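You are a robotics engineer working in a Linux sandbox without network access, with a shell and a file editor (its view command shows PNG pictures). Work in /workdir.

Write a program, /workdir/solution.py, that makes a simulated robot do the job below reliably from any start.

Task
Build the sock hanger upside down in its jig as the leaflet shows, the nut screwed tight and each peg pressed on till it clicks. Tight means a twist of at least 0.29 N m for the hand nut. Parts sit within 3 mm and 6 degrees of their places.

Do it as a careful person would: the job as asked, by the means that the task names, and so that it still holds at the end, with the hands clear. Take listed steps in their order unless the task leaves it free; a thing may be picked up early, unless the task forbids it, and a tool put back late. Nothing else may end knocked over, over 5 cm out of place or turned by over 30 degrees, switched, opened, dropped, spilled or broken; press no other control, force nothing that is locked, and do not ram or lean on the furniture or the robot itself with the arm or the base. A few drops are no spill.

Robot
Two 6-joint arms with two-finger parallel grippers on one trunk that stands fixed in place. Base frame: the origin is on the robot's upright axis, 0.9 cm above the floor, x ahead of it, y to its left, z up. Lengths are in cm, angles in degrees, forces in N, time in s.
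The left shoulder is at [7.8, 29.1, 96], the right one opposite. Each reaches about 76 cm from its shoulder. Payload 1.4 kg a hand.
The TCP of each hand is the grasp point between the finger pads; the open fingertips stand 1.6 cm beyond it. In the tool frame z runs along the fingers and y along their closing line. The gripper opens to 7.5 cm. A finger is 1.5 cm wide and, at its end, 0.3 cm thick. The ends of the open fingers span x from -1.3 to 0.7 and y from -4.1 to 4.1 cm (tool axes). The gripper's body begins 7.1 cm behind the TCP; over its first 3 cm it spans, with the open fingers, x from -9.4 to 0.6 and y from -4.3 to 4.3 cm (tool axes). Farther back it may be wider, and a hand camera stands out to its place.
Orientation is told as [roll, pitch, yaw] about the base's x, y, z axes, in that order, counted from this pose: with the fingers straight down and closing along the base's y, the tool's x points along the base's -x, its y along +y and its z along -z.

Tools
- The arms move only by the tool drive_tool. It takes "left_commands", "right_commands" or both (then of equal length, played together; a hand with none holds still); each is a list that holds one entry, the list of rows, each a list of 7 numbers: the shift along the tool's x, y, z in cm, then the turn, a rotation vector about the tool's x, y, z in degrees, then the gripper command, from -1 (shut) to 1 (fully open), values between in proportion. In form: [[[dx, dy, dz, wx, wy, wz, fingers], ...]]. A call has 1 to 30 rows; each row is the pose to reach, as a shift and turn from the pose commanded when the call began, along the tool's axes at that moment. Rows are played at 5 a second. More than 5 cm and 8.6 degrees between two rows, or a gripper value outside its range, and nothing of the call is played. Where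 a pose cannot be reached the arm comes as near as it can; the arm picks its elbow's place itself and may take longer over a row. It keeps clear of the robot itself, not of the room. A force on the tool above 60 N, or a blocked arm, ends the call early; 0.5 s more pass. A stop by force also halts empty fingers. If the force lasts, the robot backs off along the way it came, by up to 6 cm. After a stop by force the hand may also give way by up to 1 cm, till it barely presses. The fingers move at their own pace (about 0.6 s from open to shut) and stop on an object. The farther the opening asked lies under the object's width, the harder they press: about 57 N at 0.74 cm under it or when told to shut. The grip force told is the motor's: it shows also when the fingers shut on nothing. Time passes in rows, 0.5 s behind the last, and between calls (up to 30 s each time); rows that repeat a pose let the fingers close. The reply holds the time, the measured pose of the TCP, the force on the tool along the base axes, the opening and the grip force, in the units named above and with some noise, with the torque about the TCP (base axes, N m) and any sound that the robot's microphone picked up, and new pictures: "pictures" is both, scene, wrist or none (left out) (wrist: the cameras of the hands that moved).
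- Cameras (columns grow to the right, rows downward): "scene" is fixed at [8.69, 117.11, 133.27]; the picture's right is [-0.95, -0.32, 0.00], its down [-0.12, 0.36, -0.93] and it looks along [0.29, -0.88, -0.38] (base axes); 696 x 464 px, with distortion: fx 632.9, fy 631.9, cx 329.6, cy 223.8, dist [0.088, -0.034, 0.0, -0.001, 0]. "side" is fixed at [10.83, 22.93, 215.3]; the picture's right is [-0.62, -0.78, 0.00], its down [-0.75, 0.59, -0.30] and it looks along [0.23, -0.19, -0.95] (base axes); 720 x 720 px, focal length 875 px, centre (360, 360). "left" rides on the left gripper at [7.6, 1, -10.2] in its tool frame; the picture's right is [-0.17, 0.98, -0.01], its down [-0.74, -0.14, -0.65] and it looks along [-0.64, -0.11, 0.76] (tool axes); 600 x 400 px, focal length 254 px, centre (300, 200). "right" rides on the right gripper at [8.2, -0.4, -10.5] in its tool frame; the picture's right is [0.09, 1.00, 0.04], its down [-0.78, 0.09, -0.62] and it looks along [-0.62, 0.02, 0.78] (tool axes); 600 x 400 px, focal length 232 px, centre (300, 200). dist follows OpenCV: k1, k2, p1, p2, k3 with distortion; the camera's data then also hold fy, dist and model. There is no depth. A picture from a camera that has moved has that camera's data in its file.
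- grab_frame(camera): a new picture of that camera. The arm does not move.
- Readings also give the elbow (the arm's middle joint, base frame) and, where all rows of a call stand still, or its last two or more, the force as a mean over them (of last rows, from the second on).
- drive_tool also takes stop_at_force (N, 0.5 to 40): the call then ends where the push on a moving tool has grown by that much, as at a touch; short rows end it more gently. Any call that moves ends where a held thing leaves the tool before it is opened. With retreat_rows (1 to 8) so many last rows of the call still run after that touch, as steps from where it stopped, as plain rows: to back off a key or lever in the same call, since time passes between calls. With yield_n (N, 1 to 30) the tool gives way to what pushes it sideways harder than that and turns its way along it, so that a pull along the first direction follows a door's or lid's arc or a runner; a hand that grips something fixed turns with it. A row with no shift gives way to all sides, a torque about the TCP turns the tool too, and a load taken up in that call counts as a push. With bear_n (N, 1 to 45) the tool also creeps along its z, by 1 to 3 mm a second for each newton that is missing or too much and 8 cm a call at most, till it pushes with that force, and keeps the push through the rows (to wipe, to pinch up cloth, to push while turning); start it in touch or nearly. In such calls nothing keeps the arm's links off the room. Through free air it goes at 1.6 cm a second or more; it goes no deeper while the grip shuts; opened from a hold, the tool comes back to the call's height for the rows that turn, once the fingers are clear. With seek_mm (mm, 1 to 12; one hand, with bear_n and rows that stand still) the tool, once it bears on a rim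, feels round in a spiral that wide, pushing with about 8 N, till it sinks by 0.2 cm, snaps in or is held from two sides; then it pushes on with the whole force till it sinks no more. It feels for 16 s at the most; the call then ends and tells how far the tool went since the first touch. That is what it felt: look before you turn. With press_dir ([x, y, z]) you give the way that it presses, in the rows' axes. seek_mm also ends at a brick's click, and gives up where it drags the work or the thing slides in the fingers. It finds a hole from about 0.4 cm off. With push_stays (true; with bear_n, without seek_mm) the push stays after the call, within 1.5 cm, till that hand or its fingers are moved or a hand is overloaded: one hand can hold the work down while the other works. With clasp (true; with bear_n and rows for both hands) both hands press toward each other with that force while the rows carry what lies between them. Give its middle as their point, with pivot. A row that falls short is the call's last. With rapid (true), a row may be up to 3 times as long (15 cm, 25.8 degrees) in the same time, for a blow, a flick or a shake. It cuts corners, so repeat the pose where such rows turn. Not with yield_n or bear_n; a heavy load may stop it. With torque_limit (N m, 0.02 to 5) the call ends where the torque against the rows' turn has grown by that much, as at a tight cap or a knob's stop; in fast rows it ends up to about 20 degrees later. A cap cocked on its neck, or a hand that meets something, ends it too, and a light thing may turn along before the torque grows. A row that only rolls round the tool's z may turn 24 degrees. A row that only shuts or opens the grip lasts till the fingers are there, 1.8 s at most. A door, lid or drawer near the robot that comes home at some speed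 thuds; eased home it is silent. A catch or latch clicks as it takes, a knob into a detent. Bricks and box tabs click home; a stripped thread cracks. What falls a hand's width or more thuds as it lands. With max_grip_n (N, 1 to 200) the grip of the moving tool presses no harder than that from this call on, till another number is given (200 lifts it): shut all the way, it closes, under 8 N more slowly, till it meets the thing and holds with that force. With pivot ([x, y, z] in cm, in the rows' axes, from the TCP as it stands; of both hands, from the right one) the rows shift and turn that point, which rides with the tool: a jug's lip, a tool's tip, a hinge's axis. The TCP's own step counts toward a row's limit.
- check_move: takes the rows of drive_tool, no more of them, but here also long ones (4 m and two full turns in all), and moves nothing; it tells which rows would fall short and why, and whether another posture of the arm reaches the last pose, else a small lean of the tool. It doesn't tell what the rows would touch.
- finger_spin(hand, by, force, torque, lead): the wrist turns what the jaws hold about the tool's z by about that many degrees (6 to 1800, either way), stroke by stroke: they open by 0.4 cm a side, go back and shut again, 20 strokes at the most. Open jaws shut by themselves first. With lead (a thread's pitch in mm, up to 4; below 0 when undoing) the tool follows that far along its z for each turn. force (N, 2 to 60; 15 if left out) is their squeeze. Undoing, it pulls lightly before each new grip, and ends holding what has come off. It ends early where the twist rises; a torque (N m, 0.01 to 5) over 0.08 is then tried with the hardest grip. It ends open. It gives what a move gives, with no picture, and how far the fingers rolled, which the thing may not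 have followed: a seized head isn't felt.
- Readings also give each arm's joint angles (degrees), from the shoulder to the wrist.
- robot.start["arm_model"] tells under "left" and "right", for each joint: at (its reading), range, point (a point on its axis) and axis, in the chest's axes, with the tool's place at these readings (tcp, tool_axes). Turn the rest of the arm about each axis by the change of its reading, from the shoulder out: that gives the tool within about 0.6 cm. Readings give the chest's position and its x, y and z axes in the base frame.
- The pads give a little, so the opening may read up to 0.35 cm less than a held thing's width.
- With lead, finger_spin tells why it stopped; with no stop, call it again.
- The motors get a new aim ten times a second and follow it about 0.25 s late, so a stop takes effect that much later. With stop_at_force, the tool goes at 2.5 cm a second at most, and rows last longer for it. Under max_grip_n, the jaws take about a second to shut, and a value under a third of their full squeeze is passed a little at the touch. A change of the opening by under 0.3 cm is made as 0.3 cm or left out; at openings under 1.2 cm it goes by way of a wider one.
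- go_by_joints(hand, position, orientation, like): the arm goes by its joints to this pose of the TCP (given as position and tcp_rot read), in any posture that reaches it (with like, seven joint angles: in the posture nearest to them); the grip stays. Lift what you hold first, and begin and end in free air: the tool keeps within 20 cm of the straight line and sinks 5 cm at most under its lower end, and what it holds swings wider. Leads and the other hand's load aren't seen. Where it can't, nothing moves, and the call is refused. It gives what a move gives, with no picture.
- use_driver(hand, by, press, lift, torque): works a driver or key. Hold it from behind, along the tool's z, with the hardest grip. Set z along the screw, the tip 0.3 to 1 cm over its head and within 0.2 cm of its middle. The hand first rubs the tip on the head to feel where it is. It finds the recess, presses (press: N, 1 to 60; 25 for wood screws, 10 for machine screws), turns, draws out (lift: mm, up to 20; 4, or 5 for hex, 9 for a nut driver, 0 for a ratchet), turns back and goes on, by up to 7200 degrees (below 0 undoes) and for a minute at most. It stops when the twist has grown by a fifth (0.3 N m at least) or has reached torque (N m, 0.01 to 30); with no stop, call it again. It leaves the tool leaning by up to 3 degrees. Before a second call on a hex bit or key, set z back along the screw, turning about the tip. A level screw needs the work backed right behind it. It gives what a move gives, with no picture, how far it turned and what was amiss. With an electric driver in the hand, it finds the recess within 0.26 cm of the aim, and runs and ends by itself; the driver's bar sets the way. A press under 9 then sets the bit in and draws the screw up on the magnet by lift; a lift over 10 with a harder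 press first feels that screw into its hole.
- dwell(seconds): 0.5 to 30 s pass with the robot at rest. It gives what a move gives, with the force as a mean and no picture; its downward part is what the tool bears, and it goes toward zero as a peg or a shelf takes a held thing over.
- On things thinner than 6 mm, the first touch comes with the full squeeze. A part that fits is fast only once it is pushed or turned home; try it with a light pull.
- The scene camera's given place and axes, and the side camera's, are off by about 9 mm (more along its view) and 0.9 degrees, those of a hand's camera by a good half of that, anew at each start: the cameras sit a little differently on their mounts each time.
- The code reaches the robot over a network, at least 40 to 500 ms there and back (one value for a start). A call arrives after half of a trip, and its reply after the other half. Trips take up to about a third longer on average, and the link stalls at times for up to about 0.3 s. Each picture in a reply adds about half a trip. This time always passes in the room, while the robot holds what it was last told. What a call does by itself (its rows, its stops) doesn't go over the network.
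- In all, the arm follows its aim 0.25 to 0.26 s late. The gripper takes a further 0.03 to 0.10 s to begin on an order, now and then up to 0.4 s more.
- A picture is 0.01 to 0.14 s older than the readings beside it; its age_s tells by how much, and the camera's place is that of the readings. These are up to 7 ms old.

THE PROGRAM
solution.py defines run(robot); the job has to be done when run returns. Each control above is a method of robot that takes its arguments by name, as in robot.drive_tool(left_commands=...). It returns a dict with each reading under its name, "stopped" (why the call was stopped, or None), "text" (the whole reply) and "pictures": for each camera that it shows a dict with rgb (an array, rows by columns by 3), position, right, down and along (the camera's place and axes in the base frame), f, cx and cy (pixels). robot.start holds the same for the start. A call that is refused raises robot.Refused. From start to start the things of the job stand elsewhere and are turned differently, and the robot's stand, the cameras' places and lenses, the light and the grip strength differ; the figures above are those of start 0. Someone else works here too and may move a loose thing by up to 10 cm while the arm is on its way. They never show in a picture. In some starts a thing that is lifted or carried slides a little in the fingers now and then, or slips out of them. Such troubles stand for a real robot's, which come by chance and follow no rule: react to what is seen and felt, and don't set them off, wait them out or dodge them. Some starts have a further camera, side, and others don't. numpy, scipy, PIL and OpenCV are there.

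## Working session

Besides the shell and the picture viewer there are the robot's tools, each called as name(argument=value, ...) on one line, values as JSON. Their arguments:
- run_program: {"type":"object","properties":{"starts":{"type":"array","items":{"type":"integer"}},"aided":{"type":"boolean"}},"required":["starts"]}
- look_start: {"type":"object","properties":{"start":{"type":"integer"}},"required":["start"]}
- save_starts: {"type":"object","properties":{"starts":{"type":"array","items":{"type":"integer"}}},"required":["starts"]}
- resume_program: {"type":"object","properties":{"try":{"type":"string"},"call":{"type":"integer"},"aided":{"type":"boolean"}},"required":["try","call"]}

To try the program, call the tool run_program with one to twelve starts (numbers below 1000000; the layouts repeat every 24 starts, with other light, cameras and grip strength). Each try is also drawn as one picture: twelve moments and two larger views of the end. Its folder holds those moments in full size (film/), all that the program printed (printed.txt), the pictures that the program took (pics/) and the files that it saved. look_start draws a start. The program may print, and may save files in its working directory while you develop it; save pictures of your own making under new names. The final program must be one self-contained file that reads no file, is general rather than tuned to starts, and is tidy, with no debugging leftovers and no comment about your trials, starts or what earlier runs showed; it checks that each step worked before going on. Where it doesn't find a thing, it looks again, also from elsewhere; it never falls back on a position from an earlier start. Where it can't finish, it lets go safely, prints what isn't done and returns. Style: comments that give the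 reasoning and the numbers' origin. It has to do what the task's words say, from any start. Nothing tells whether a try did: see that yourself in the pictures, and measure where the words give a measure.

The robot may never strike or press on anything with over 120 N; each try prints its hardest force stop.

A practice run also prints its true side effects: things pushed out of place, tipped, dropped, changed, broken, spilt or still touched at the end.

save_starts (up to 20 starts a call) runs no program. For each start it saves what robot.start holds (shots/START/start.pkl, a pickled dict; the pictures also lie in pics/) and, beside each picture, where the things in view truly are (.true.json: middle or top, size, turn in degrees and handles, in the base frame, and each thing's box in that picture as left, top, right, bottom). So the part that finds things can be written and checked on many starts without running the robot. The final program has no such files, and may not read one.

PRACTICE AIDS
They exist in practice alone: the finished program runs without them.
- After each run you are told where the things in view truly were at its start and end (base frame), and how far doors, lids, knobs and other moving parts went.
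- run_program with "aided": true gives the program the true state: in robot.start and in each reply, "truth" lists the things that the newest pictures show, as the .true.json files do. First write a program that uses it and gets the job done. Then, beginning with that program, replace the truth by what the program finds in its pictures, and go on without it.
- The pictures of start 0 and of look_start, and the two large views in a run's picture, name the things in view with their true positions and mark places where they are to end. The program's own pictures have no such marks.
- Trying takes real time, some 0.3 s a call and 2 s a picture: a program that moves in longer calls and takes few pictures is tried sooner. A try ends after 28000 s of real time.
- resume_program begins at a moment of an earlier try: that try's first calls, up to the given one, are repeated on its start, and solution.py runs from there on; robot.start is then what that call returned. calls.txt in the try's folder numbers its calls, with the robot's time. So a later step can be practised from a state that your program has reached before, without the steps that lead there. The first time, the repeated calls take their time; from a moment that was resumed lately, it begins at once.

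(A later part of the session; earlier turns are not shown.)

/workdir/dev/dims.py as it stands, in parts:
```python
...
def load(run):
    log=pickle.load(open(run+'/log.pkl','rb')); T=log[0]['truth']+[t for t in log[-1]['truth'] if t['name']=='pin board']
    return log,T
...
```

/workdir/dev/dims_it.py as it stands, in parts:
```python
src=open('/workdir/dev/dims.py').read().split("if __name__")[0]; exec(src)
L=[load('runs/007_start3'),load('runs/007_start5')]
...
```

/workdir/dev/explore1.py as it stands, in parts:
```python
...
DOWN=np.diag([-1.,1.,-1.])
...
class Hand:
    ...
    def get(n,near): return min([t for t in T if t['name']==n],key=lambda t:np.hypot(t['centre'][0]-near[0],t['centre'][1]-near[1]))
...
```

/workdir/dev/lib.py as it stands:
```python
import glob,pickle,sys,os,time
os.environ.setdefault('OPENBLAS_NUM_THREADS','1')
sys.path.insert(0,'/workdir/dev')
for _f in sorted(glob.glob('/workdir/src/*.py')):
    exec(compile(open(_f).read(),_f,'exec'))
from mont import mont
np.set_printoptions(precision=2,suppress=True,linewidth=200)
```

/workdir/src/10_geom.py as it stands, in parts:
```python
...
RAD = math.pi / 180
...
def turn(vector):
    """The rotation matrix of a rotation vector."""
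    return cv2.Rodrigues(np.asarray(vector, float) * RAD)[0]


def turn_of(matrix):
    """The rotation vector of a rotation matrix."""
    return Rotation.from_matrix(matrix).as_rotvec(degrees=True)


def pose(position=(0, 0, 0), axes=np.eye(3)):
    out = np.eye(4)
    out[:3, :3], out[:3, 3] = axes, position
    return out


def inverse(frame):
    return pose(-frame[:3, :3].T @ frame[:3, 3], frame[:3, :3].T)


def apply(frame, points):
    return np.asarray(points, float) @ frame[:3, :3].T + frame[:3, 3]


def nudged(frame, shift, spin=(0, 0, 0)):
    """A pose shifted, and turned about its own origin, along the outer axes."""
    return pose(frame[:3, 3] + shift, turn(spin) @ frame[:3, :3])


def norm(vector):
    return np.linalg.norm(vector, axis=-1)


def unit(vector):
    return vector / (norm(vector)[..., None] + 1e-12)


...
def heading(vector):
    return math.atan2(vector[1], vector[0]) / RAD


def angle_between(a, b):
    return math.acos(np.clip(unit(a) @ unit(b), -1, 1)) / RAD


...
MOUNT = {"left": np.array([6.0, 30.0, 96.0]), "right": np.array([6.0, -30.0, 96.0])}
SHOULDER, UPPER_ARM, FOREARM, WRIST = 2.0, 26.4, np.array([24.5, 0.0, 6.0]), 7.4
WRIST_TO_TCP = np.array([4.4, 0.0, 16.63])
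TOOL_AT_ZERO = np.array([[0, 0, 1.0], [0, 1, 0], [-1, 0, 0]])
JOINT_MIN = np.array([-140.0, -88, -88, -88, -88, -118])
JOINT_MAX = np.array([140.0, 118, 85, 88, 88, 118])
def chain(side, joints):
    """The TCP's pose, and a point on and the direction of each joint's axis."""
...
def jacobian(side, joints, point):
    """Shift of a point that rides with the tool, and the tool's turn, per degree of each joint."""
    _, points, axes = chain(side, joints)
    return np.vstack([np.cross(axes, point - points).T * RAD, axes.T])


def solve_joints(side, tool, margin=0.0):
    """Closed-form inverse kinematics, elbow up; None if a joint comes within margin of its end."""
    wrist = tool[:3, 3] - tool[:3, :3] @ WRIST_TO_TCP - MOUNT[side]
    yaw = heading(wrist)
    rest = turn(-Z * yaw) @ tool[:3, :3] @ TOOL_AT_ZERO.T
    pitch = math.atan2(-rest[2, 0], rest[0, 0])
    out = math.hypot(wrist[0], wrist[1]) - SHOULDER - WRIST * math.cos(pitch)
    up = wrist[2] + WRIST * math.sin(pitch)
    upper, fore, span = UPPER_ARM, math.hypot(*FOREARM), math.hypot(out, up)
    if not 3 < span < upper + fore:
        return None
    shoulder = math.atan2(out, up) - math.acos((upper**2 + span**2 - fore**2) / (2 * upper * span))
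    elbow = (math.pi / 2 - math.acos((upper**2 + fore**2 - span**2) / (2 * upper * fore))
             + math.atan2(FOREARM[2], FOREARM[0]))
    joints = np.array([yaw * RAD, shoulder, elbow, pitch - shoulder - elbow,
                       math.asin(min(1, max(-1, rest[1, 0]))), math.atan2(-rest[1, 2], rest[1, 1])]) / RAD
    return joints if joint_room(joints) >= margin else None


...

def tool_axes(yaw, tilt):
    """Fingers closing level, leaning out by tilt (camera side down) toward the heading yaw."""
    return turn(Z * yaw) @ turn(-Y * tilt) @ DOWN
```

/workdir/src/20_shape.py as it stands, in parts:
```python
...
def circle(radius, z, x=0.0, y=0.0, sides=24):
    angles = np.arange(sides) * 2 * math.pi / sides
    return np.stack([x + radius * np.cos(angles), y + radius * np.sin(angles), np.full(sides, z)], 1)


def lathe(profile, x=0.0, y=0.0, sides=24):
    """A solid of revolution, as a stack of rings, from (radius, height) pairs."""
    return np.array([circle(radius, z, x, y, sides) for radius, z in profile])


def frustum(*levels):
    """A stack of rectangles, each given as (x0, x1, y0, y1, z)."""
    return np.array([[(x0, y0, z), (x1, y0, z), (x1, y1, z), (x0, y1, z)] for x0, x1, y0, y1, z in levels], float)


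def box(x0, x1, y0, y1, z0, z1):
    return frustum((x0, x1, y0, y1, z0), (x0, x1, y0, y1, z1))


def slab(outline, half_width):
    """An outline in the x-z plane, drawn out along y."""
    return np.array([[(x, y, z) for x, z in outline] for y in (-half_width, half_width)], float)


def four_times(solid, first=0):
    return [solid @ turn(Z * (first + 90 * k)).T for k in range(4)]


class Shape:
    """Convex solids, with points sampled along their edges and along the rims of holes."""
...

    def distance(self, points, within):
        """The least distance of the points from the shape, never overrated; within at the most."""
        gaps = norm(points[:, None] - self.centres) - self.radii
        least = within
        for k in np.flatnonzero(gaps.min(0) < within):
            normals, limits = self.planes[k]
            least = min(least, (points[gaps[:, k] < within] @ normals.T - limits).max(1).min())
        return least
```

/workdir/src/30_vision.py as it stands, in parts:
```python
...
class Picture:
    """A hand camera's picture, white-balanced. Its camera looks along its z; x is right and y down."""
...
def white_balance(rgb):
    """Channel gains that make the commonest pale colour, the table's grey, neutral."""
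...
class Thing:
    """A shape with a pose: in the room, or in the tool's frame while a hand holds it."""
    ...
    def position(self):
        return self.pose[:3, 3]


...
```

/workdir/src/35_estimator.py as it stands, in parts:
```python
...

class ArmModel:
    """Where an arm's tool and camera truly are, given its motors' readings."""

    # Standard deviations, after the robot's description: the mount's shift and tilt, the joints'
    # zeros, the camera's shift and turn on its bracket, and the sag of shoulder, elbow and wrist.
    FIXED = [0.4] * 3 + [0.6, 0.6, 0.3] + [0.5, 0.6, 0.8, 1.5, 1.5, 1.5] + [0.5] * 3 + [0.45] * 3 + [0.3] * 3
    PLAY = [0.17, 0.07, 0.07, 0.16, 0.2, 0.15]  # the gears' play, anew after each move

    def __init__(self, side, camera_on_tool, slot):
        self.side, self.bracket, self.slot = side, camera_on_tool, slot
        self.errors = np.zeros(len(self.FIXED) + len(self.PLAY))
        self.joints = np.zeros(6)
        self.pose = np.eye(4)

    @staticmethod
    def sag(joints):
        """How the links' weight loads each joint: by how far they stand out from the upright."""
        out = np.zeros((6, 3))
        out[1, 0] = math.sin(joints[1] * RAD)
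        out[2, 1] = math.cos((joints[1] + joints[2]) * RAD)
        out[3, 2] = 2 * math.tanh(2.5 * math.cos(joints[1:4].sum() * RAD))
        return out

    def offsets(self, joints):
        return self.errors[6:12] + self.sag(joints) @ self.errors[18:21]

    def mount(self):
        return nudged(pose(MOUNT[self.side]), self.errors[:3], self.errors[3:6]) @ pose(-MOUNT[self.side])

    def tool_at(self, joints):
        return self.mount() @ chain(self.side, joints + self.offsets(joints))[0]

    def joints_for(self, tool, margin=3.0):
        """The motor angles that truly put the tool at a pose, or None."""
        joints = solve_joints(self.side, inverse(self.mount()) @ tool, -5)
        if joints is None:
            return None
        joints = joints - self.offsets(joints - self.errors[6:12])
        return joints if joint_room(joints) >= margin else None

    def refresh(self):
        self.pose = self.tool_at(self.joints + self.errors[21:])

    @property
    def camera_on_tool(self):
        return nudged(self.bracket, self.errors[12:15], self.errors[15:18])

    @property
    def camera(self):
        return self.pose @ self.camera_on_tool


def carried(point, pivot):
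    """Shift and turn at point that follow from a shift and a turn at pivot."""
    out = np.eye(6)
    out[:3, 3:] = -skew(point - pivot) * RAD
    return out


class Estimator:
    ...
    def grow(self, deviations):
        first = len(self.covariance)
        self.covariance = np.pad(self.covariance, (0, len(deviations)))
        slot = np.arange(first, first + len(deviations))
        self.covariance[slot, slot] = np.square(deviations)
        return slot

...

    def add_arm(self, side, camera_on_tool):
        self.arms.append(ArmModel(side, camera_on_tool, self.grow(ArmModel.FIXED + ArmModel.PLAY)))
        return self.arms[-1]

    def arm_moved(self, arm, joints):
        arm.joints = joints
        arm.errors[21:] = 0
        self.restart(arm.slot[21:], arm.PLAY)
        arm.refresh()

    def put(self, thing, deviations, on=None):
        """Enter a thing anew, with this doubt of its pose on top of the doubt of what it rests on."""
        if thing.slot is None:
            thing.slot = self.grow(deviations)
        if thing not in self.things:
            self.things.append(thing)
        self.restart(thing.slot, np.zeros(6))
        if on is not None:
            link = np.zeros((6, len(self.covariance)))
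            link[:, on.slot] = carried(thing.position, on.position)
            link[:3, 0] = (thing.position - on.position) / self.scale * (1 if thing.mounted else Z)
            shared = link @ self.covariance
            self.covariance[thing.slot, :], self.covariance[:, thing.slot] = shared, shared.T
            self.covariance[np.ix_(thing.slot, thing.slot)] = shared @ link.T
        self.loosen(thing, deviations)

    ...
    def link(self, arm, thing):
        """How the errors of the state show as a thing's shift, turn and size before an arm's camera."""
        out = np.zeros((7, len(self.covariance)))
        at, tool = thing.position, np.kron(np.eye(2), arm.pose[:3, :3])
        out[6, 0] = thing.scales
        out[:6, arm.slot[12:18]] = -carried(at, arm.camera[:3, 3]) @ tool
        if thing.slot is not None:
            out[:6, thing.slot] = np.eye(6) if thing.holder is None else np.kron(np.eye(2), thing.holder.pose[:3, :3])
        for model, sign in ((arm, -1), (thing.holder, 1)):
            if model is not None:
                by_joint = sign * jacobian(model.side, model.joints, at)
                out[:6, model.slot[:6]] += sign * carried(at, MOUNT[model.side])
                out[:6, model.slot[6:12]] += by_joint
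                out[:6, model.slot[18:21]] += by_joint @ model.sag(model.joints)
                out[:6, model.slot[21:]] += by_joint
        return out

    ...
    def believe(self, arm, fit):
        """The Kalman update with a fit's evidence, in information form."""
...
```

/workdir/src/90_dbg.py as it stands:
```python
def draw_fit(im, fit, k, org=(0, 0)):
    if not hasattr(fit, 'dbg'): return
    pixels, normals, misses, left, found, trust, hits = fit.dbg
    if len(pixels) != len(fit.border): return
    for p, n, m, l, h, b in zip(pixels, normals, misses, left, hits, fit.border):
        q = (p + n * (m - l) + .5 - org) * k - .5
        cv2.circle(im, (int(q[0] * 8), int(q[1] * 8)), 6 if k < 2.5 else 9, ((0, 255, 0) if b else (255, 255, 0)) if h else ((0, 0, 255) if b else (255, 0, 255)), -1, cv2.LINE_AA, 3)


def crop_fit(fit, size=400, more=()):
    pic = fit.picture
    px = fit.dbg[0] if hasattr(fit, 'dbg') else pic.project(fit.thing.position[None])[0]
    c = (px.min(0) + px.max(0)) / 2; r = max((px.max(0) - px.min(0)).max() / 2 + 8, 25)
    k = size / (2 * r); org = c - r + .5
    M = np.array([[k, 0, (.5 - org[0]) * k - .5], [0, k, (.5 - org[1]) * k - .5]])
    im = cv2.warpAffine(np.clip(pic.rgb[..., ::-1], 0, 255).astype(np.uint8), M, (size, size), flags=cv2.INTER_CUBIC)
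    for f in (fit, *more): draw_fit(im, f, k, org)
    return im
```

```bash
cd /workdir && cat $(ls -d runs/*|tail -1)/out.txt
```

```text
p o s e
arr [-0.45  1.14 -1.5  -1.3  -0.42 -1.15]
wait [-0.45  1.21 -1.58 -1.19 -0.43 -1.05] [-0.01 -0.07  0.09 -0.11  0.01 -0.11]
1 [-0.1   1.62 -1.73  0.13  0.61  0.05] [0.24 0.73 0.86 0.12 0.2  0.01]
1 [ 0.16  1.68 -1.82  1.36  0.96  0.75] [0.43 0.96 0.92 0.18 0.73 0.36]
1 [ 0.17  1.61 -1.82  1.66  1.27  1.02] [0.96 1.05 1.   0.8  0.76 0.76]
0.2 [ 0.2   1.12 -1.26  1.14  0.96  0.77] [0.14 0.52 0.71 0.55 0.44 0.42]
0.2 [ 0.32  1.49 -1.59  1.46  0.93  1.02] [-0.07 -0.04 -0.1  -0.01  0.23 -0.03]
0.1 [ 0.1   1.34 -1.39  1.33  0.92  0.47] [0.57 0.2  0.28 0.18 0.11 0.6 ]
0.1 [ 0.16  1.36 -1.35  1.34  0.76  0.59] [-0.01  0.08  0.14  0.1   0.22 -0.01]
0.1 [ 0.17  1.16 -1.11  1.2   0.91  0.67] [ 0.06  0.24  0.32  0.19 -0.01  0.03]
0 [ 0.18  1.18 -1.13  1.19  0.91  0.67] [-0.   -0.02 -0.01  0.01 -0.   -0.  ]
0 [ 0.18  1.18 -1.13  1.19  0.91  0.67] [ 0.  0. -0.  0.  0.  0.]
-1.4 [-0.2  -0.9   0.47 -0.79 -0.71 -0.71] [-0.57 -0.01  0.06 -0.08 -0.15 -0.14]
-0.3 [-0.21 -1.16  0.62 -0.95 -1.   -0.72] [-0.27 -0.13 -0.17 -0.19 -0.08 -0.29]
-0.3 [-0.34 -1.57  0.51 -0.89 -1.08 -0.95] [-0.01 -0.03 -0.4  -0.34 -0.23 -0.09]
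-0.3 [-0.43 -2.08  0.91 -1.25 -1.04 -0.74] [-0.09  0.04  0.06 -0.07 -0.34 -0.49]
-0.2 [-0.45 -1.53  0.79 -1.12 -0.97 -0.88] [-0.17 -0.56 -0.31 -0.28 -0.25 -0.07]
-0.1 [-0.41 -1.73  0.94 -1.18 -1.   -0.8 ] [-0.19  0.03  0.04 -0.06 -0.08 -0.17]
-0.1 [-0.44 -1.63  0.76 -1.15 -0.84 -0.89] [-0.04 -0.17 -0.27 -0.12 -0.22 -0.02]
-0.1 [-0.44 -1.73  0.82 -1.2  -0.98 -0.96] [-0.1  -0.03 -0.04 -0.06  0.01 -0.04]
-1 [-0.5  -1.72  1.   -1.35 -0.73 -1.17] [-0.87 -1.01 -0.84 -0.9  -1.19 -0.81]
2 [ 0.14  1.12 -1.08  1.29  0.91  0.97] [0.58 0.11 0.11 0.24 0.74 0.06]
0.3 [ 0.23  1.44 -1.52  1.37  1.14  0.65] [ 0.11  0.09 -0.09  0.25  0.13  0.59]
0.1 [ 0.25  1.18 -1.25  1.12  0.91  0.74] [0.05 0.28 0.34 0.27 0.28 0.02]
-2.2 [-0.41 -1.96  1.06 -1.37 -1.21 -1.05] [-0.73 -0.11 -0.11 -0.54 -0.57 -0.57]
-0.2 [-0.5  -1.87  1.15 -1.28 -1.03 -1.07] [-0.01 -0.26 -0.11 -0.26 -0.34 -0.19]
p o s e
arr [ 0.45 -1.81  1.46 -2.22  0.44  0.91]
wait [ 0.42 -1.81  1.52 -1.98  0.45  0.86] [ 0.03 -0.   -0.06 -0.24 -0.01  0.05]
1 [ 0.43 -0.44  0.35 -0.34  0.95  0.97] [ 0.97  0.08 -0.06 -0.09  0.61  0.9 ]
1 [ 0.35  1.03 -0.73  1.07  1.09  0.91] [1.18 0.02 0.02 0.06 0.89 1.06]
1 [ 0.35  1.23 -1.17  1.35  1.23  1.04] [1.01 0.87 0.61 0.81 0.89 0.88]
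0.2 [ 0.26  1.26 -1.14  1.22  1.24  0.91] [0.38 0.18 0.23 0.29 0.19 0.33]
0.2 [ 0.36  1.21 -0.85  0.89  1.09  0.81] [-0.01  0.23  0.46  0.42  0.32  0.29]
0.1 [ 0.29  1.38 -0.97  0.84  1.28  0.78] [ 0.26 -0.02 -0.01  0.13 -0.05  0.13]
0.1 [ 0.33  1.6  -1.23  1.08  0.91  0.89] [ 0.01 -0.04 -0.14 -0.06  0.38  0.  ]
0.1 [ 0.35  1.51 -1.35  1.08  1.04  0.92] [ 0.05  0.16 -0.01  0.09  0.01  0.07]
0 [ 0.35  1.51 -1.35  1.08  1.04  0.92] [ 0.  0. -0.  0.  0.  0.]
0 [ 0.35  1.51 -1.35  1.08  1.04  0.92] [ 0.  0. -0.  0.  0.  0.]
-1.4 [-0.06 -0.54  0.32 -1.11 -0.65 -0.48] [-0.48 -0.03  0.11  0.07 -0.1  -0.13]
-0.3 [-0.08 -0.99  0.68 -1.6  -0.83 -0.73] [-0.26  0.    0.02  0.02 -0.16 -0.07]
-0.3 [-0.2  -1.38  0.83 -1.24 -0.81 -0.99] [-0.04 -0.04 -0.16 -0.54 -0.31 -0.07]
-0.3 [-0.31 -1.8   0.77 -1.15 -0.77 -1.18] [-0.04 -0.02 -0.35 -0.36 -0.33 -0.13]
-0.2 [-0.39 -2.02  1.01 -1.36 -0.75 -1.14] [-0.04 -0.05  0.01 -0.06 -0.21 -0.24]
-0.1 [-0.42 -2.06  1.19 -1.6  -0.77 -1.17] [-0.04 -0.08  0.06  0.06 -0.08 -0.07]
-0.1 [-0.45 -2.04  1.1  -1.45 -0.7  -0.96] [-0.02 -0.11 -0.18 -0.2  -0.15 -0.29]
-0.1 [-0.49 -2.07  1.25 -1.56 -0.82 -1.01] [-0.01 -0.08  0.04 -0.03 -0.01 -0.06]
-1 [-0.56 -1.86  1.16 -1.72 -0.99 -1.15] [-0.84 -1.14 -1.08 -0.9  -0.86 -0.88]
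2 [ 0.02  1.12 -1.1   1.27  1.24  0.8 ] [ 0.72  0.01 -0.06  0.01  0.28  0.23]
0.3 [ 0.08  1.37 -1.14  1.04  1.39  0.74] [0.17 0.14 0.27 0.45 0.19 0.35]
0.1 [ 0.16  1.57 -1.33  1.22  1.03  0.69] [-0.07 -0.04 -0.07 -0.01  0.38  0.15]
-2.2 [-0.46 -1.63  1.13 -2.05 -1.26 -1.02] [-0.83 -0.07  0.04 -0.02 -0.44 -0.65]
-0.2 [-0.5  -1.85  1.26 -1.93 -0.94 -0.8 ] [-0.11 -0.05 -0.09 -0.28 -0.45 -0.4 ]
```

```bash
cd /workdir
python - <<'E'
s=open('src/10_geom.py').read()
i=s.index("def solve_joints"); j=s.index("def tool_axes")
s=s[:i]+'''def solve_joints(side, tools):
    """Closed-form inverse kinematics, elbow up, for one pose or many. Out of reach, the elbow is straight."""
    axes = tools[..., :3, :3]
    x, y, z = np.moveaxis(tools[..., :3, 3] - axes @ WRIST_TO_TCP - MOUNT[side], -1, 0)
    yaw = np.arctan2(y, x)
    first, second, third = np.moveaxis(axes @ TOOL_AT_ZERO.T, (-2, -1), (0, 1))
    ahead, aside = np.cos(yaw) * first + np.sin(yaw) * second, np.cos(yaw) * second - np.sin(yaw) * first
    pitch = np.arctan2(-third[0], ahead[0])
    out, up = np.hypot(x, y) - SHOULDER - WRIST * np.cos(pitch), z + WRIST * np.sin(pitch)
    upper, fore, span = UPPER_ARM, norm(FOREARM), np.hypot(out, up)
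    shoulder = np.arctan2(out, up) - np.arccos(np.clip((upper**2 + span**2 - fore**2) / (2 * upper * span), -1, 1))
    elbow = np.arcsin(np.clip((upper**2 + fore**2 - span**2) / (2 * upper * fore), -1, 1)) + math.asin(FOREARM[2] / fore)
    return np.stack([yaw, shoulder, elbow, pitch - shoulder - elbow,
                     np.arcsin(np.clip(aside[0], -1, 1)), np.arctan2(-aside[2], aside[1])], -1) / RAD


def joint_room(joints):
    """How far the nearest joint is from its end."""
    return np.minimum(joints - JOINT_MIN, JOINT_MAX - joints).min(-1)


'''+s[j:]
s=s.replace("JOINT_MIN = np.array([-140.0, -88, -88, -88, -88, -118])","JOINT_MIN = np.array([-140.0, -88, -66, -88, -88, -118])  # the elbow's is 10 degrees short of straight")
open('src/10_geom.py','w').write(s)
s=open('src/35_estimator.py').read()
s=s.replace('''        joints = solve_joints(self.side, inverse(self.mount()) @ tool, -5)
        if joints is None:
            return None
''','''        joints = solve_joints(self.side, inverse(self.mount()) @ tool)
''')
s=s.replace("def joints_for(self, tool, margin=3.0):","def joints_for(self, tool):").replace('''"""The motor angles that truly put the tool at a pose, or None."""''','''"""The motor angles that truly put the tool at a pose."""''')
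s=s.replace('''        joints = joints - self.offsets(joints - self.errors[6:12])
        return joints if joint_room(joints) >= margin else None
''','''        return joints - self.offsets(joints - self.errors[6:12])
''')
open('src/35_estimator.py','w').write(s)
s=open('dev/dims.py').read().replace(",-9))","))")
open('dev/dims.py','w').write(s)
E
cat dev/fitcal.py; python - <<'E'
import pickle
s=pickle.load(open('/workdir/shots/0/start.pkl','rb'))
print(s['arm_model']['right']); print(s['text'][-600:])
E
```

```text
import sys; sys.path.insert(0,'dev')
from base1 import *
from scipy.optimize import least_squares
def grav(side,a):
    p,R,P,A=fk(side,a,True)
    # rough masses: upper arm, forearm, wrist, hand
    ms=[(1.47,(P[1]+P[2])/2,2),(0.98,(P[2]+P[3])/2,3),(0.47,(P[3]*.3+P[4]*.7),4),(0.4,P[4]+R[:,2]*0.5,5),(0.75,P[4]+R[:,2]*7,6)]
    t=np.zeros(6)
    for m,c,n in ms:
        for j in range(n): t[j]+=A[j]@np.cross((c-P[j])/100,[0,0,-9.81*m])
    return t
for run in sys.argv[1:]:
    log=pickle.load(open(run+'/log.pkl','rb'))
    D=[]
    for r in log[1:]:
        if r['tag']!='cal': continue
        t=max([t for t in r['truth'] if t['name']=='hanger arm'],key=lambda t:t['centre'][2])
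        a=canon('left',r['left_joint angles']); a2=ik('left',np.array(r['left_position']),rpy2R(r['left_tcp_rot']),-5)
        D.append((a2,r['ca'],t,grav('left',a2)))
    print(len(D),np.std([d[3] for d in D],0),np.mean([d[3] for d in D],0))
    def res(x,use):
        x=x*use;out=[]
        for a,ca,t,g in D:
            b=a+x[:6]+x[6:12]*g+x[12:18]*np.tanh((ca-a)/0.3)+x[30:36]*a/57.3+x[36:42]*np.tanh(g/0.05)
            p,R=fk('left',b); B=rv(np.radians(x[27:30])); p=base('left')+B@(p-base('left'))+x[24:27]; R=B@R
            c=p+R@x[18:21]; Ro=R@rv(np.radians(x[21:24]))@DOWN
            yaw=np.degrees(np.arctan2(Ro[1,0],Ro[0,0])); tilt=np.degrees(np.arccos(Ro[2,2]))
            out.append([*((c-t['centre'])/0.035),((yaw-t['yaw']+90)%180-90)/0.35*(abs(Ro[2,0])<0.6),(tilt-t['tilt'])/0.3])
        return np.array(out)
    names=dict(off=range(6),comp=range(6,12),back=range(12,18),base=range(24,30),gain=range(30,36),gb=range(36,42))
    for combo in ([],['off'],['off','comp'],['off','comp','back'],['off','comp','base'],['off','comp','gain'],['off','comp','gb'],list(names)):
        use=np.zeros(42);use[18:24]=1
        for c in combo: use[list(names[c])]=1
        s=least_squares(lambda x:np.r_[res(x,use).ravel(),x/3],np.zeros(42),loss='soft_l1',max_nfev=15)
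        print(combo,'rms',np.sqrt((res(s.x,use)**2).mean(0)),{c:s.x[list(names[c])] for c in combo},s.x[18:24])
{'at': [-26.53, 6.35, 0.0, 92.16, 83.09, 91.23, -25.69], 'range': [[-148.0, 173.0], [-88.0, 118.0], [0.0, 0.0], [2.0, 175.0], [-88.0, 88.0], [2.0, 178.0], [-118.0, 118.0]], 'point': [[6.0, -30.0, -4.09], [7.79, -30.89, 0.0], [7.79, -30.89, 0.0], [10.4, -32.19, 26.24], [32.87, -43.41, 28.55], [36.22, -45.09, 21.04], [32.57, -43.35, 17.63]], 'axis': [[0.0, 0.0, 1.0], [0.4466, 0.8947, 0.0], [0.0, 0.0, 0.0], [0.4466, 0.8947, 0.0], [0.4466, 0.8947, 0.0], [-0.8944, 0.4465, 0.0278], [-0.0345, -0.0068, -0.9994]], 'slides': [False, False, False, False, False, False, False], 'tcp': [27.72, -43.37, 4.68], 'tool_axes': [[-0.9993, 0.0145, 0.0344], [0.0142, 0.9999, -0.0073], [-0.0345, -0.0068, -0.9994]]}
0.6, -1.3, -0.4]
left_force: [0.0, 0.3, 0.5]
left_moment: [0.02, -0.04, 0.0]
left_finger_gap: 7.5
left_grip_force: 0.0
left_joint angles: [27.8, 10.5, 0.0, 85.9, 82.7, 91.2, 27.4]
left_elbow: [12.01, 26.81, 122.01]
right_position: [27.69, -43.38, 100.68]
right_tcp_rot: [-0.4, 2.0, -0.9]
right_force: [-0.4, 0.7, 0.4]
right_moment: [-0.02, 0.01, -0.02]
right_finger_gap: 7.5
right_grip_force: 0.0
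right_joint angles: [-26.5, 6.3, 0.0, 92.2, 83.1, 91.2, -25.7]
right_elbow: [10.4, -32.2, 122.2]
chest position: [-0.0, -0.0, 96.01]
chest axes: [[1.0, -0.0004, 0.0], [0.0004, 1.0, 0.0], [0.0, 0.0, 1.0]]
```

```bash
cd /workdir && python - <<'E'
s=open('src/35_estimator.py').read()
i=s.index("class ArmModel"); j=s.index("def carried")
s=s[:i]+'''class ArmModel:
    """Where an arm's tool and camera truly are, given its motors' readings."""

    MOUNT, CAMERA, JOINTS, STRAY = slice(0, 6), slice(6, 12), slice(12, 34), slice(28, 34)
    # Standard deviations, after the robot's description and a calibration of its arms.
    DEVIATIONS = np.array([0.4, 0.4, 0.4, 0.6, 0.6, 0.3,  # the mount's shift and tilt
                           0.5, 0.5, 0.5, 0.45, 0.45, 0.45,  # the camera's shift and turn on its bracket
                           0.5, 0.6, 0.8, 1.5, 1.5, 1.5,  # the joints' zeros
                           0.3, 0.3, 0.4, 0.3,  # the sag of shoulder, elbow and two wrist joints
                           0.07, 0.04, 0.04, 0.07, 0.07, 0.07,  # the gears' play, apart from its usual size
                           0.11, 0.07, 0.07, 0.14, 0.15, 0.13])  # what strays anew with each move
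    USUAL_PLAY = np.array([0.15, 0.03, 0.03, 0.06, 0.12, 0.08])

    def __init__(self, side, camera_on_tool, slot):
        self.side, self.bracket, self.slot = side, camera_on_tool, slot
        self.errors = np.concatenate([np.zeros(22), self.USUAL_PLAY, np.zeros(6)])
        self.joints = np.zeros(6)
        self.lag = np.zeros(6)  # at which end of its play each gear stands, -1 to 1
        self.refresh()

    @staticmethod
    def terms(joints, lag, stray=np.ones(6)):
        """How the joints' errors add to their angles. Links sag by how far they stand out from the upright."""
        _, shoulder, elbow, pitch, swivel, _ = joints * RAD
        hand = shoulder + elbow + pitch
        sag = np.diag([0, math.sin(shoulder), math.cos(shoulder + elbow), math.tanh(2.5 * math.cos(hand)),
                       math.tanh(3 * math.sin(hand) * math.sin(swivel)), 0])
        return np.hstack([np.eye(6), sag[:, 1:5], -np.diag(lag), np.diag(stray)])

    def refresh(self):
        shift, spin = self.errors[self.MOUNT].reshape(2, 3)
        self.mount = nudged(pose(MOUNT[self.side]), shift, spin) @ pose(-MOUNT[self.side])
        self.links = self.joints + self.terms(self.joints, self.lag) @ self.errors[self.JOINTS]
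        self.pose = self.mount @ chain(self.side, self.links)[0]
        self.camera_on_tool = nudged(self.bracket, *self.errors[self.CAMERA].reshape(2, 3))
        self.camera = self.pose @ self.camera_on_tool

    def links_for(self, tools):
        """The true joint angles that put the tool at a pose."""
        return solve_joints(self.side, inverse(self.mount) @ tools)

    def joints_for(self, links):
        """The motor angles that take the joints from where they are to these true angles."""
        step = links - self.links
        lag = np.where(np.abs(step) > 0.05, np.sign(step), self.lag)
        return links - self.terms(links, lag, np.exp(-np.abs(step) / 3)) @ self.errors[self.JOINTS]


'''+s[j:]
i=s.index("    def add_arm"); j=s.index("    def put(")
s=s[:i]+'''    def add_arm(self, side, camera_on_tool):
        self.arms.append(ArmModel(side, camera_on_tool, self.grow(ArmModel.DEVIATIONS)))
        return self.arms[-1]

    def arm_moved(self, arm, joints):
        """New readings: the stray errors are forgotten by how far the joints went or turned back."""
        step = joints - arm.joints
        lag = np.clip(arm.lag + step / 0.17, -1, 1)
        kept = np.exp(-np.abs(step) / 3 - np.abs(lag - arm.lag) / 4 - np.abs(step).max() / 20)
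        slot = arm.slot[arm.STRAY]
        self.covariance[slot, :] *= kept[:, None]
        self.covariance[:, slot] *= kept
        self.covariance[slot, slot] += (1 - kept**2) * arm.DEVIATIONS[arm.STRAY]**2
        arm.errors[arm.STRAY] *= kept
        arm.joints, arm.lag = joints, lag
        arm.refresh()

'''+s[j:]
s=s.replace("out[:6, arm.slot[12:18]]","out[:6, arm.slot[arm.CAMERA]]")
i=s.index("                by_joint = sign"); j=s.index("        return out\n\n    def fit")
s=s[:i]+'''                by_joint = jacobian(model.side, model.joints, at) @ model.terms(model.joints, model.lag)
                out[:6, model.slot[model.MOUNT]] += sign * carried(at, MOUNT[model.side])
                out[:6, model.slot[model.JOINTS]] += sign * by_joint
'''+s[j:]
open('src/35_estimator.py','w').write(s)

s=open('src/20_shape.py').read()
i=s.index("    def distance(")
s=s[:i]+'''    def distances(self, points, within):
        """How far points are from the shape, never overrated; within at the most."""
        out = np.full(len(points), float(within))
        near = norm(points[:, None] - self.centres) - self.radii < within
        for k in np.flatnonzero(near.any(0)):
            normals, limits = self.planes[k]
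            out[near[:, k]] = np.minimum(out[near[:, k]], (points[near[:, k]] @ normals.T - limits).max(1))
        return out

    def cloud(self, step):
        """The corners and edges, thinned to about one point a step."""
        points = np.vstack(self.corners + [self.points])
        return points[np.unique(np.round(points / step), axis=0, return_index=True)[1]]


'''
open('src/20_shape.py','w').write(s)
E
cat > src/25_kit.py <<'E'
# ---------------------------------------------------------------------------
# The kit. Its dimensions were measured in close pictures from many sides, at
# the size at which a hanger arm is 14.4 cm long; the estimator finds the size
# of the kit at hand. Each part has its origin in the middle of its foot and z
# upward, as it will sit in the hanger.
# ---------------------------------------------------------------------------

PLATE = 0.8  # thickness of the jig's base and of the pin board
DECK = 7.53  # height of the jig's posts and of the hub's plate, on which the arms lie
PIN_RADIUS, PIN_HEIGHT, SCREW_HEIGHT = 2.86, 1.05, 3.1  # on the hub
ARM_HALF_WIDTH, ARM_HEIGHT, ARM_HOLE, ARM_STUDS = 0.75, 1.07, -6.065, {"yellow": -0.765, "blue": 5.98}
DISC_RADIUS, DISC_HEIGHT = 2.76, 0.8
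NUT_RADIUS, NUT_HEIGHT = 1.31, 1.54
PEG_RADIUS, PEG_LENGTH = 0.805, 5.33
STUD_RADIUS, STUD_HEIGHT = 0.27, 0.91


def stud(foot, x=0.0, y=0.0, height=STUD_HEIGHT, radius=STUD_RADIUS):
    return lathe([(radius, foot), (radius, foot + height)], x, y, 12)


PEG_JAW = ([(0.46, 1.27), (0.74, 1.27), (0.57, 3.08), (0.21, 3.08)],
           [(0, 3.08), (0.57, 3.08), (0.635, 4.2), (0.32, PEG_LENGTH), (0, 4.98)])
SHAPES = {
    "jig": Shape([solid @ turn(Z * 45).T for solid in (box(-12.97, 12.97, -12.97, 12.97, 0, PLATE),
                                                       box(-3.81, 3.81, -3.81, 3.81, PLATE, 7.05))]
                 + four_times(box(9.7, 15.39, -1.1, 1.1, PLATE, DECK)), 0.6),
    "hub": Shape([lathe([(4.63, -0.39), (4.63, 0)], sides=64), lathe([(0.86, 0), (0.86, ARM_HEIGHT)]),
                  stud(ARM_HEIGHT, height=SCREW_HEIGHT - ARM_HEIGHT, radius=0.36)]
                 + four_times(stud(0, PIN_RADIUS, height=PIN_HEIGHT))
                 + four_times(box(1.95, 4.42, 0.845, 1.1, 0, 0.62)) + four_times(box(1.95, 4.42, -1.1, -0.845, 0, 0.62)),
                 0.27),
    "board": Shape([box(-8.15, 8.15, -8.15, 8.15, 0, PLATE)]
                   + [stud(PLATE, x, y, 0.7, 0.245) for x in (-5.48, 0, 5.48) for y in (-5.48, 0, 5.48)], 0.47),
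    "leaflet": Shape([box(0, 0.3, -21, 21, 0, 30) @ turn(Y * 29).T], 1.0),
    "arm": Shape([box(-7.2, 7.2, -ARM_HALF_WIDTH, ARM_HALF_WIDTH, 0, ARM_HEIGHT)]
                 + [stud(ARM_HEIGHT, x) for x in ARM_STUDS.values()], 0.27, [circle(0.34, ARM_HEIGHT, ARM_HOLE, sides=12)]),
    "disc": Shape([lathe([(DISC_RADIUS, 0), (DISC_RADIUS, DISC_HEIGHT)], sides=48)], 0.27,
                  [circle(0.41, DISC_HEIGHT, sides=12)]),
    "nut": Shape([lathe([(NUT_RADIUS, 0), (NUT_RADIUS, 1.3), (1.17, NUT_HEIGHT)]), stud(NUT_HEIGHT)], 0.19),
    "peg": Shape([lathe([(PEG_RADIUS, 0), (PEG_RADIUS, 1.27)])]
                 + [slab([(side * x, z) for x, z in outline], 0.578) for side in (1, -1) for outline in PEG_JAW], 0.17),
}
CLOUDS = {kind: SHAPES[kind].cloud(0.5) for kind in ("arm", "disc", "nut", "peg")}

# The robot's own shapes, measured the same way. A finger's origin lies on its pad, level with the TCP.
FINGER_TIP, FINGER_WAIST = (-0.7, 0.54, 0, 0.283, 1.58), (-2.93, 0.535, 0.066, 0.75, -1.06)
FINGER_ROOT, FINGER_END = (-5.9, 0.595, 0.329, 2.337, -4.975), (-5.9, 0.595, 0.37, 2.52, -6.2)
FINGERS = [Shape([frustum(FINGER_TIP, FINGER_WAIST) * (1, side, 1),
                  frustum(FINGER_WAIST, FINGER_ROOT, FINGER_END) * (1, side, 1)], 0.27) for side in (1, -1)]
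PALM = Shape([box(-9.4, 0.7, -7, 7, -9, -5.7)], 5)  # as far as it hides things from its camera
SHELF = Shape([box(-9, 15, -42.5, 42.5, 79, 87.5), lathe([(5, 87), (5, 150)])], 5)  # the arms stand on it


E
```

```text
(no output)
```

```bash
cd /workdir && cat > src/40_hand.py <<'E'
# ---------------------------------------------------------------------------
# A hand: its motion, its readings and the room that it takes up
# ---------------------------------------------------------------------------

class Setback(Exception):
    """A step did not work; the job looks again and tries anew."""


def tool_reading(reply, side):
    axes = Rotation.from_euler("xyz", reply[side + "_tcp_rot"], degrees=True).as_matrix()
    return pose(reply[side + "_position"], axes @ DOWN)


def finger_points():
    """Points on the +y finger, each with the room it wants: little at the tip, which the camera guides."""
    out = []
    for z in (1.58, 1.15, 0.6, 0.0, -0.6, -1.3, -2.2, -3.1, -4.0, -5.3, -6.3):
        far = np.interp(z, (-5.3, -4.0, -1.06, 1.58), (-9.4, -5.6, -2.93, -0.7))
        inner, outer = (np.interp(z, (-5.0, -1.06, 1.58), ys) for ys in ((0.33, 0.07, 0.0), (2.4, 0.75, 0.28)))
        room = np.interp(z, (-5.3, 0.0, 1.58), (0.7, 0.3, 0.22))
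        out += [(x, y, z, room) for x in np.linspace(far, 0.55, 3 if z > 1 else 5 if z > -1 else 8) for y in (inner, outer)]
    return np.array(out)


def body_points(camera):
    """The same for the gripper's body, its motor, and the camera on its rod; round parts count as balls."""
    palm = [(x, y, z, 0.8) for x in np.linspace(-9.4, 0.6, 8) for y in np.linspace(-4.3, 4.3, 7) for z in (-7.1, -9.3)]
    motor = [(x, y, z, 1.0) for z in range(-20, -9, 2) for x, y, _ in circle(3.0, 0, -4.4, sides=10)]
    middle = camera[:3, 3] - camera[:3, 2]
    cube = [(*(middle + camera[:3, :3] @ corner), 1.2) for corner in itertools.product((-1.2, 0, 1.2), repeat=3)]
    rod = [(x, middle[1], middle[2], 1.8) for x in np.linspace(0, middle[0], 6)]
    return np.array(palm + motor + cube + rod)


class Hand:
    OPEN = 7.5
    # Measured on the robot: a joint trails its command by about this much before friction lets it
    # move, downward and upward, and this is its stiffness in N cm per degree.
    LEAD = np.array([[-0.4, -1.6, -1.3, -1.4, -1.0, -0.95], [0.35, 1.3, 1.15, 1.2, 1.05, 0.9]])
    STIFFNESS = np.array([80, 80, 80, 10, 10, 10]) * 100 * RAD
    FINGER_POINTS = finger_points()

    def __init__(self, robot, side, estimator):
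        self.robot, self.side, self.estimator = robot, side, estimator
        view = robot.start["pictures"][side]
        u, _, v = np.linalg.svd(np.transpose([view["right"], view["down"], view["along"]]))
        self.model = estimator.add_arm(side, inverse(tool_reading(robot.start, side)) @ pose(view["position"], u @ v))
        self.gains = white_balance(view["rgb"])
        self.fingers = [Thing("finger", shape, "dark", pose(), self.model, False) for shape in FINGERS]
        self.palm = Thing("palm", PALM, "dark", pose(), self.model, False)
        self.body = body_points(self.model.bracket)
        self.park = np.array([60 if side == "left" else -60, -15, 15, 80, 0, 0.0])  # folded, out to its side
        self.lead, self.held, self.opening, self.strayed = self.LEAD.copy(), None, self.OPEN, False
        self.read(robot.start)
        self.aim = self.model.joints.copy()

    def read(self, reply):
        self.reply, self.gap = reply, reply[self.side + "_finger_gap"]
        self.estimator.arm_moved(self.model, solve_joints(self.side, tool_reading(reply, self.side)))
        for finger, sign in zip(self.fingers, (1, -1)):
            finger.frame = pose(Y * sign * self.gap / 2)
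        log_call(self, reply)  #DBG

    def points(self, links, gap):
        """The tool's pose at these joint angles, points on the hand and forearm, and the room each wants."""
        tool, pivots, axes = chain(self.side, links)
        finger = self.FINGER_POINTS + (0, gap / 2, 0, 0)
        local = np.vstack([finger, finger * (1, -1, 1, 1), self.body])
        balls = np.vstack([pivots[4], pivots[4] + 5 * axes[4], np.linspace(pivots[2], pivots[3], 5)])
        skin = (balls[:, None] + 4 * np.vstack([np.eye(3), -np.eye(3)])).reshape(-1, 3)
        points = apply(self.model.mount, np.vstack([apply(tool, local[:, :3]), skin]))
        return self.model.mount @ tool, points, np.append(local[:, 3], np.full(len(skin), 1.5))

    def play(self, aims, opening=None, picture=False, pace=1.0, **options):
        """Command a series of motor angles, in rows short enough for the robot."""
        self.opening = self.opening if opening is None else min(opening, self.OPEN)
        steps = []
        for last, aim in zip([self.aim, *aims], aims):
            for count in itertools.count(1):
                between = np.linspace(last, aim, count + 1)
                tools = [chain(self.side, joints)[0] for joints in between]
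                moves = [inverse(a) @ b for a, b in zip(tools, tools[1:])]
                if all(norm(m[:3, 3]) < 4.7 * pace and np.trace(m) > 2 + 2 * math.cos(7.8 * pace * RAD) for m in moves):
                    break
            steps += zip(between[1:], tools[1:])
        while steps:
            start, rows = inverse(chain(self.side, self.aim)[0]), []
            while steps and len(rows) < 30 and (not rows or norm(rows[-1][3:6]) < 100):
                self.aim, tool = steps.pop(0)
                move = start @ tool
                rows.append([float(value) for value in (*move[:3, 3], *turn_of(move[:3, :3]), 2 * self.opening / self.OPEN - 1)])
            if picture and not steps:
                options["pictures"] = "wrist"
            self.read(self.robot.drive_tool(**{self.side + "_commands": [rows]}, **options))
            if self.reply["stopped"] or "out of reach" in self.reply["text"]:
                self.aim, self.strayed = self.model.joints.copy(), True
                raise Setback(f"the {self.side} arm stopped: {self.reply['stopped'] or 'out of reach'}")

    def resync(self):
        """After a stop the commanded pose is unknown; an absolute move to where the hand is makes it known."""
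        if self.strayed:
            self.aim, self.strayed = self.model.joints.copy(), False
            self.read(self.robot.go_by_joints(hand=self.side, position=self.reply[self.side + "_position"],
                                              orientation=self.reply[self.side + "_tcp_rot"]))

    def follow(self, path, share=1.0, **options):
        """Take the joints along a path of true angles, leading each by what its friction holds back."""
        before = last = self.model.joints
        lead, aims = self.aim - before, []
        for links in path:
            joints = self.model.joints_for(links)
            step = joints - last
            # A joint that is to rest gets half its lead, so that the motors' noise doesn't shift it.
            lead = np.where(np.abs(step) > 0.05, share * np.where(step > 0, self.lead[1], self.lead[0]), lead / 2)
            if not aims:
                aims.append(last + 0.8 * lead)
            aims.append(joints + lead)
            last = joints
        aims = list(np.clip(aims, JOINT_MIN - (0, 0, 4, 0, 0, 0), JOINT_MAX - 0.3))
        final = np.abs(aims[-1] - aims[-2]).max()
        if final > 3:  # slow down at the end, or the arm would coast past
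            aims.insert(-1, aims[-1] + (aims[-2] - aims[-1]) / final)
        self.play(aims, **options)
        went = self.model.joints - before
        for joint in np.flatnonzero((went * np.sign(step) > 0.25) & (np.abs(step) > 0.25)):
            way = int(step[joint] > 0)
            usual = self.LEAD[way, joint]
            seen = np.clip((self.aim - self.model.joints)[joint], usual - 0.7, usual + 0.7)
            self.lead[way, joint] += 0.3 * (seen - self.lead[way, joint])

    def move(self, tool, **options):
        """Move the tool straight to a pose."""
        start = self.model.pose
        shift, spin = tool[:3, 3] - start[:3, 3], turn_of(tool[:3, :3] @ start[:3, :3].T)
        count = int(max(norm(shift) / 2.5, norm(spin) / 7)) + 1
        self.follow([self.model.links_for(nudged(start, shift * k / count, spin * k / count))
                     for k in range(1, count + 1)], **options)

    def settle(self, tool, point=Z, within=0.07, tries=3):
        """Correct by the readings till a point of the tool is where the pose puts it; height counts half."""
        for _ in range(tries):
            if norm((apply(tool, point) - apply(self.model.pose, point)) * (1, 1, 0.5)) < within:
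                break
            self.move(tool, share=0.9)

    def push_offset(self, point, force):
        """How far beyond their angles the joints must be commanded to press with a force at a point."""
        return jacobian(self.side, self.model.links, point)[:3].T @ force / RAD / self.STIFFNESS

    def grip(self, opening, picture=False):
        rows = 1 + int(abs(opening - self.gap) / 2.5)
        self.play([self.aim] * rows, opening, picture)

    def picture(self):
        data = self.reply["pictures"].get(self.side) or self.robot.grab_frame(camera=self.side)["pictures"][self.side]
        picture = Picture(data, self.gains)
        picture.pose = self.model.camera
        return picture


E
cat > src/50_cell.py <<'E'
# ---------------------------------------------------------------------------
# The workplace: what stands where, keeping that up to date, and moving in it
# ---------------------------------------------------------------------------

PARTS = ("arm", "disc", "nut", "peg")


def crowding(room):
    """The cost of passing a thing with this share of the wanted room."""
    return math.inf if room < 0.4 else max(0.0, 1 / room**2 - 0.25)


class Workplace:
    def __init__(self, robot):
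        self.estimator = Estimator()
        self.things = self.estimator.things
        self.hands = [Hand(robot, side, self.estimator) for side in ("left", "right")]
        self.shelf = Thing("shelf", SHELF, "dark", pose(), scales=False)
        self.jig = self.hub = None

    @property
    def scale(self):
        return self.estimator.scale

    @property
    def table(self):
        return self.jig.position[2]

    def other(self, hand):
        return self.hands[hand is self.hands[0]]

    def screens(self):
        """All that can hide a thing from a camera."""
        return self.things + [self.shelf] + [piece for hand in self.hands for piece in (*hand.fingers, hand.palm)]

    def fit(self, hand, picture, thing, slack=np.zeros(6)):
        fit = self.estimator.fit(hand.model, picture, thing, self.screens(), slack)
        log_fit(hand, picture, fit)  #DBG
        return fit

    def track(self, hand, picture, thing):
        """Fit a known thing and believe the fit if it is sound; tells whether it was."""
        fit = self.fit(hand, picture, thing)
        sound = fit.support > 0.6 and fit.outline > 50 and fit.shown > 0.2 and fit.surprise < 6
        if sound:
            self.estimator.believe(hand.model, fit)
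        return sound

    def look(self, hand, things):
        picture = hand.picture()
        return [self.track(hand, picture, thing) for thing in things]

    def cost_at(self, hand, links, gap, obstacles, load=None):
        """How tight a posture is among the obstacles; load is a part and its pose in the tool."""
        if joint_room(links) < 0:
            return math.inf
        tool, points, room = hand.points(links, gap)
        if load is not None:
            cloud = apply(tool @ load[1], CLOUDS[load[0].kind] * self.scale)
            points, room = np.vstack([points, cloud]), np.append(room, np.full(len(cloud), 0.4))
        cost = crowding(((points[:, 2] - self.table) / room).min())
        for thing in obstacles:
            size = self.scale if thing.scales else 1.0
            extra = {"leaflet": 1.5, "shelf": 1.5, "palm": 10.0}.get(thing.kind, 0.0)  # these are known less well
            local = apply(inverse(thing.pose), points) / size
            near = norm(local - thing.shape.middle) < thing.shape.radius + 2 * room + extra
            if near.any() and cost < math.inf:
                gaps = thing.shape.distances(local[near], 4 + extra) * size - extra
                loose = thing.kind in PARTS and not thing.mounted
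                # A loose part may be brushed, though not trodden on.
                cost += min(crowding((gaps / room[near]).min()), 7 - 40 * min(gaps.min(), 0) if loose else math.inf)
        return cost

    def obstacles(self, hand, but=None):
        return [thing for thing in self.things if thing.holder is None and thing is not but] + [
            self.shelf, self.other(hand).palm]

    def route(self, hand, goal, gap):
        """A path of joint angles from where the hand is to the goal: as low as is clear of everything."""
        obstacles, start = self.obstacles(hand), hand.model.links
        load = hand.held and (hand.held, hand.held.frame)
        inside = JOINT_MIN + 3, JOINT_MAX - 3

        def cost(links):
            return self.cost_at(hand, np.clip(links, JOINT_MIN, JOINT_MAX), gap, obstacles, load)

        def raised(links, height, back):
            tool = chain(hand.side, links)[0]
            inward = unit((MOUNT[hand.side] - tool[:3, 3]) * (1, 1, 0))
            shift = Z * max(0, self.table + height - tool[2, 3]) + back * inward
            return np.clip(solve_joints(hand.side, nudged(tool, shift)), *inside)

        ends = max(min(cost(start), 20), cost(goal))
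        best = None
        for back, height in itertools.product((0, 5, -5), (0, 10, 14, 18, 22, 27)):
            path = [start, raised(start, height, back), raised(goal, height, back), goal]
            worst = 0.0
            for leg, allowed in ((1, 0.0), (0, ends), (2, ends)):
                a, b = path[leg:leg + 2]
                count = int((np.abs(b - a) / (2, 2, 3, 4, 5, 8)).max()) + 1
                for links in np.linspace(a, b, count + 1):
                    worst = max(worst, cost(links) - allowed)
                    if best and worst >= best[0] or worst == math.inf:
                        break
            if worst < (best[0] if best else math.inf):
                best = worst, path[1:]
                if worst < 0.01:
                    break
        if best is None:
            raise Setback(f"no clear way for the {hand.side} arm")
        return [links for links, last in zip(best[1], [start] + best[1]) if np.abs(links - last).max() > 0.01]

    def travel(self, hand, goal, opening=None, picture=False):
        """Take a hand to these joint angles, after the other one has made room."""
        other = self.other(hand)
        if goal is not hand.park and np.abs(other.model.links - other.park).max() > 6:
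            self.travel(other, other.park)
        hand.resync()
        path = self.route(hand, goal, hand.gap if opening is None else max(opening, hand.gap))
        hand.follow(path or [goal], opening=opening, picture=picture)


E
cat >> src/90_dbg.py <<'E'


import os, pickle, time, sys
np.set_printoptions(precision=2, suppress=True, linewidth=250)
DBG = dict(calls=-2, pic=None, n=0, im=None, on=True, truth=None, clock=0.)


def dbg(*a):
    if DBG['on']: print(*a, file=open('dbg.txt', 'a'))


def log_call(hand, r):
    DBG['calls'] += 1; DBG['truth'] = r.get('truth'); DBG['clock'] = r['clock']
    ex = [l for l in r['text'].split('\n') if l.strip() and not l.startswith(('left_', 'right_', 'chest', 'clock', 'left joints allow', 'right joints allow', 'pictures', 'picture'))]
    f = sys._getframe(2); names = []
    while f and len(names) < 4: names.append(f.f_code.co_name); f = f.f_back
    if hasattr(hand, 'aim'):
        dbg('   .', 't%.1f' % r['clock'], hand.side[0], '<'.join(n for n in names if n not in ('play', 'follow')), hand.model.pose[:3, 3], 'lag', (hand.aim - hand.model.joints).round(1), 'F', r[hand.side + '_force'], 'gap', hand.gap, r['stopped'] or '', ex or '')


def flush_pic():
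    if DBG['im'] is not None:
        os.makedirs('v', exist_ok=True); cv2.imwrite('v/%03d.jpg' % DBG['n'], DBG['im'], [cv2.IMWRITE_JPEG_QUALITY, 88])


def log_fit(hand, picture, fit):
    if not DBG['on']: return
    if DBG['pic'] is not picture:
        flush_pic(); DBG['pic'] = picture; DBG['n'] += 1
        DBG['im'] = cv2.resize(np.clip(picture.rgb[..., ::-1], 0, 255).astype(np.uint8), None, fx=2, fy=2, interpolation=cv2.INTER_CUBIC)
    if fit is not None and fit.outline > 15:
        draw_fit(DBG['im'], fit, 2)
        dbg('      v%d' % DBG['n'], fit.thing.kind, fit.thing.material, 'sup %.2f out %.0f shown %.2f sur %.1f' % (fit.support, fit.outline, fit.shown, fit.surprise), fit.change)


NAMES = dict(arm='hanger arm', disc='clamp disc', nut='hand nut', peg='swivel peg', hub='hanger hub', board='pin board')
MIDS = dict(arm=1.02, disc=0.41, nut=1.27, peg=2.68, hub=-1.63, board=0.8)


def truth_of(thing, scale, frame=None):
    if not DBG['truth'] or thing.kind not in NAMES: return ''
    frame = thing.pose if frame is None else frame
    c = apply(frame, Z * MIDS[thing.kind] * scale)
    L = [t for t in DBG['truth'] if t['name'] == NAMES[thing.kind]]
    if not L: return ''
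    t = min(L, key=lambda t: norm(t['centre'] - c))
    return 'TRUE-est %s tilt %s/%.0f yaw %s/%.0f foot %s' % (t['centre'] - c, t['tilt'], angle_between(frame[:3, 2], Z), t['yaw'], heading(frame[:3, 0]), t['foot_top_z'])
E
```

```text
(no output)
```

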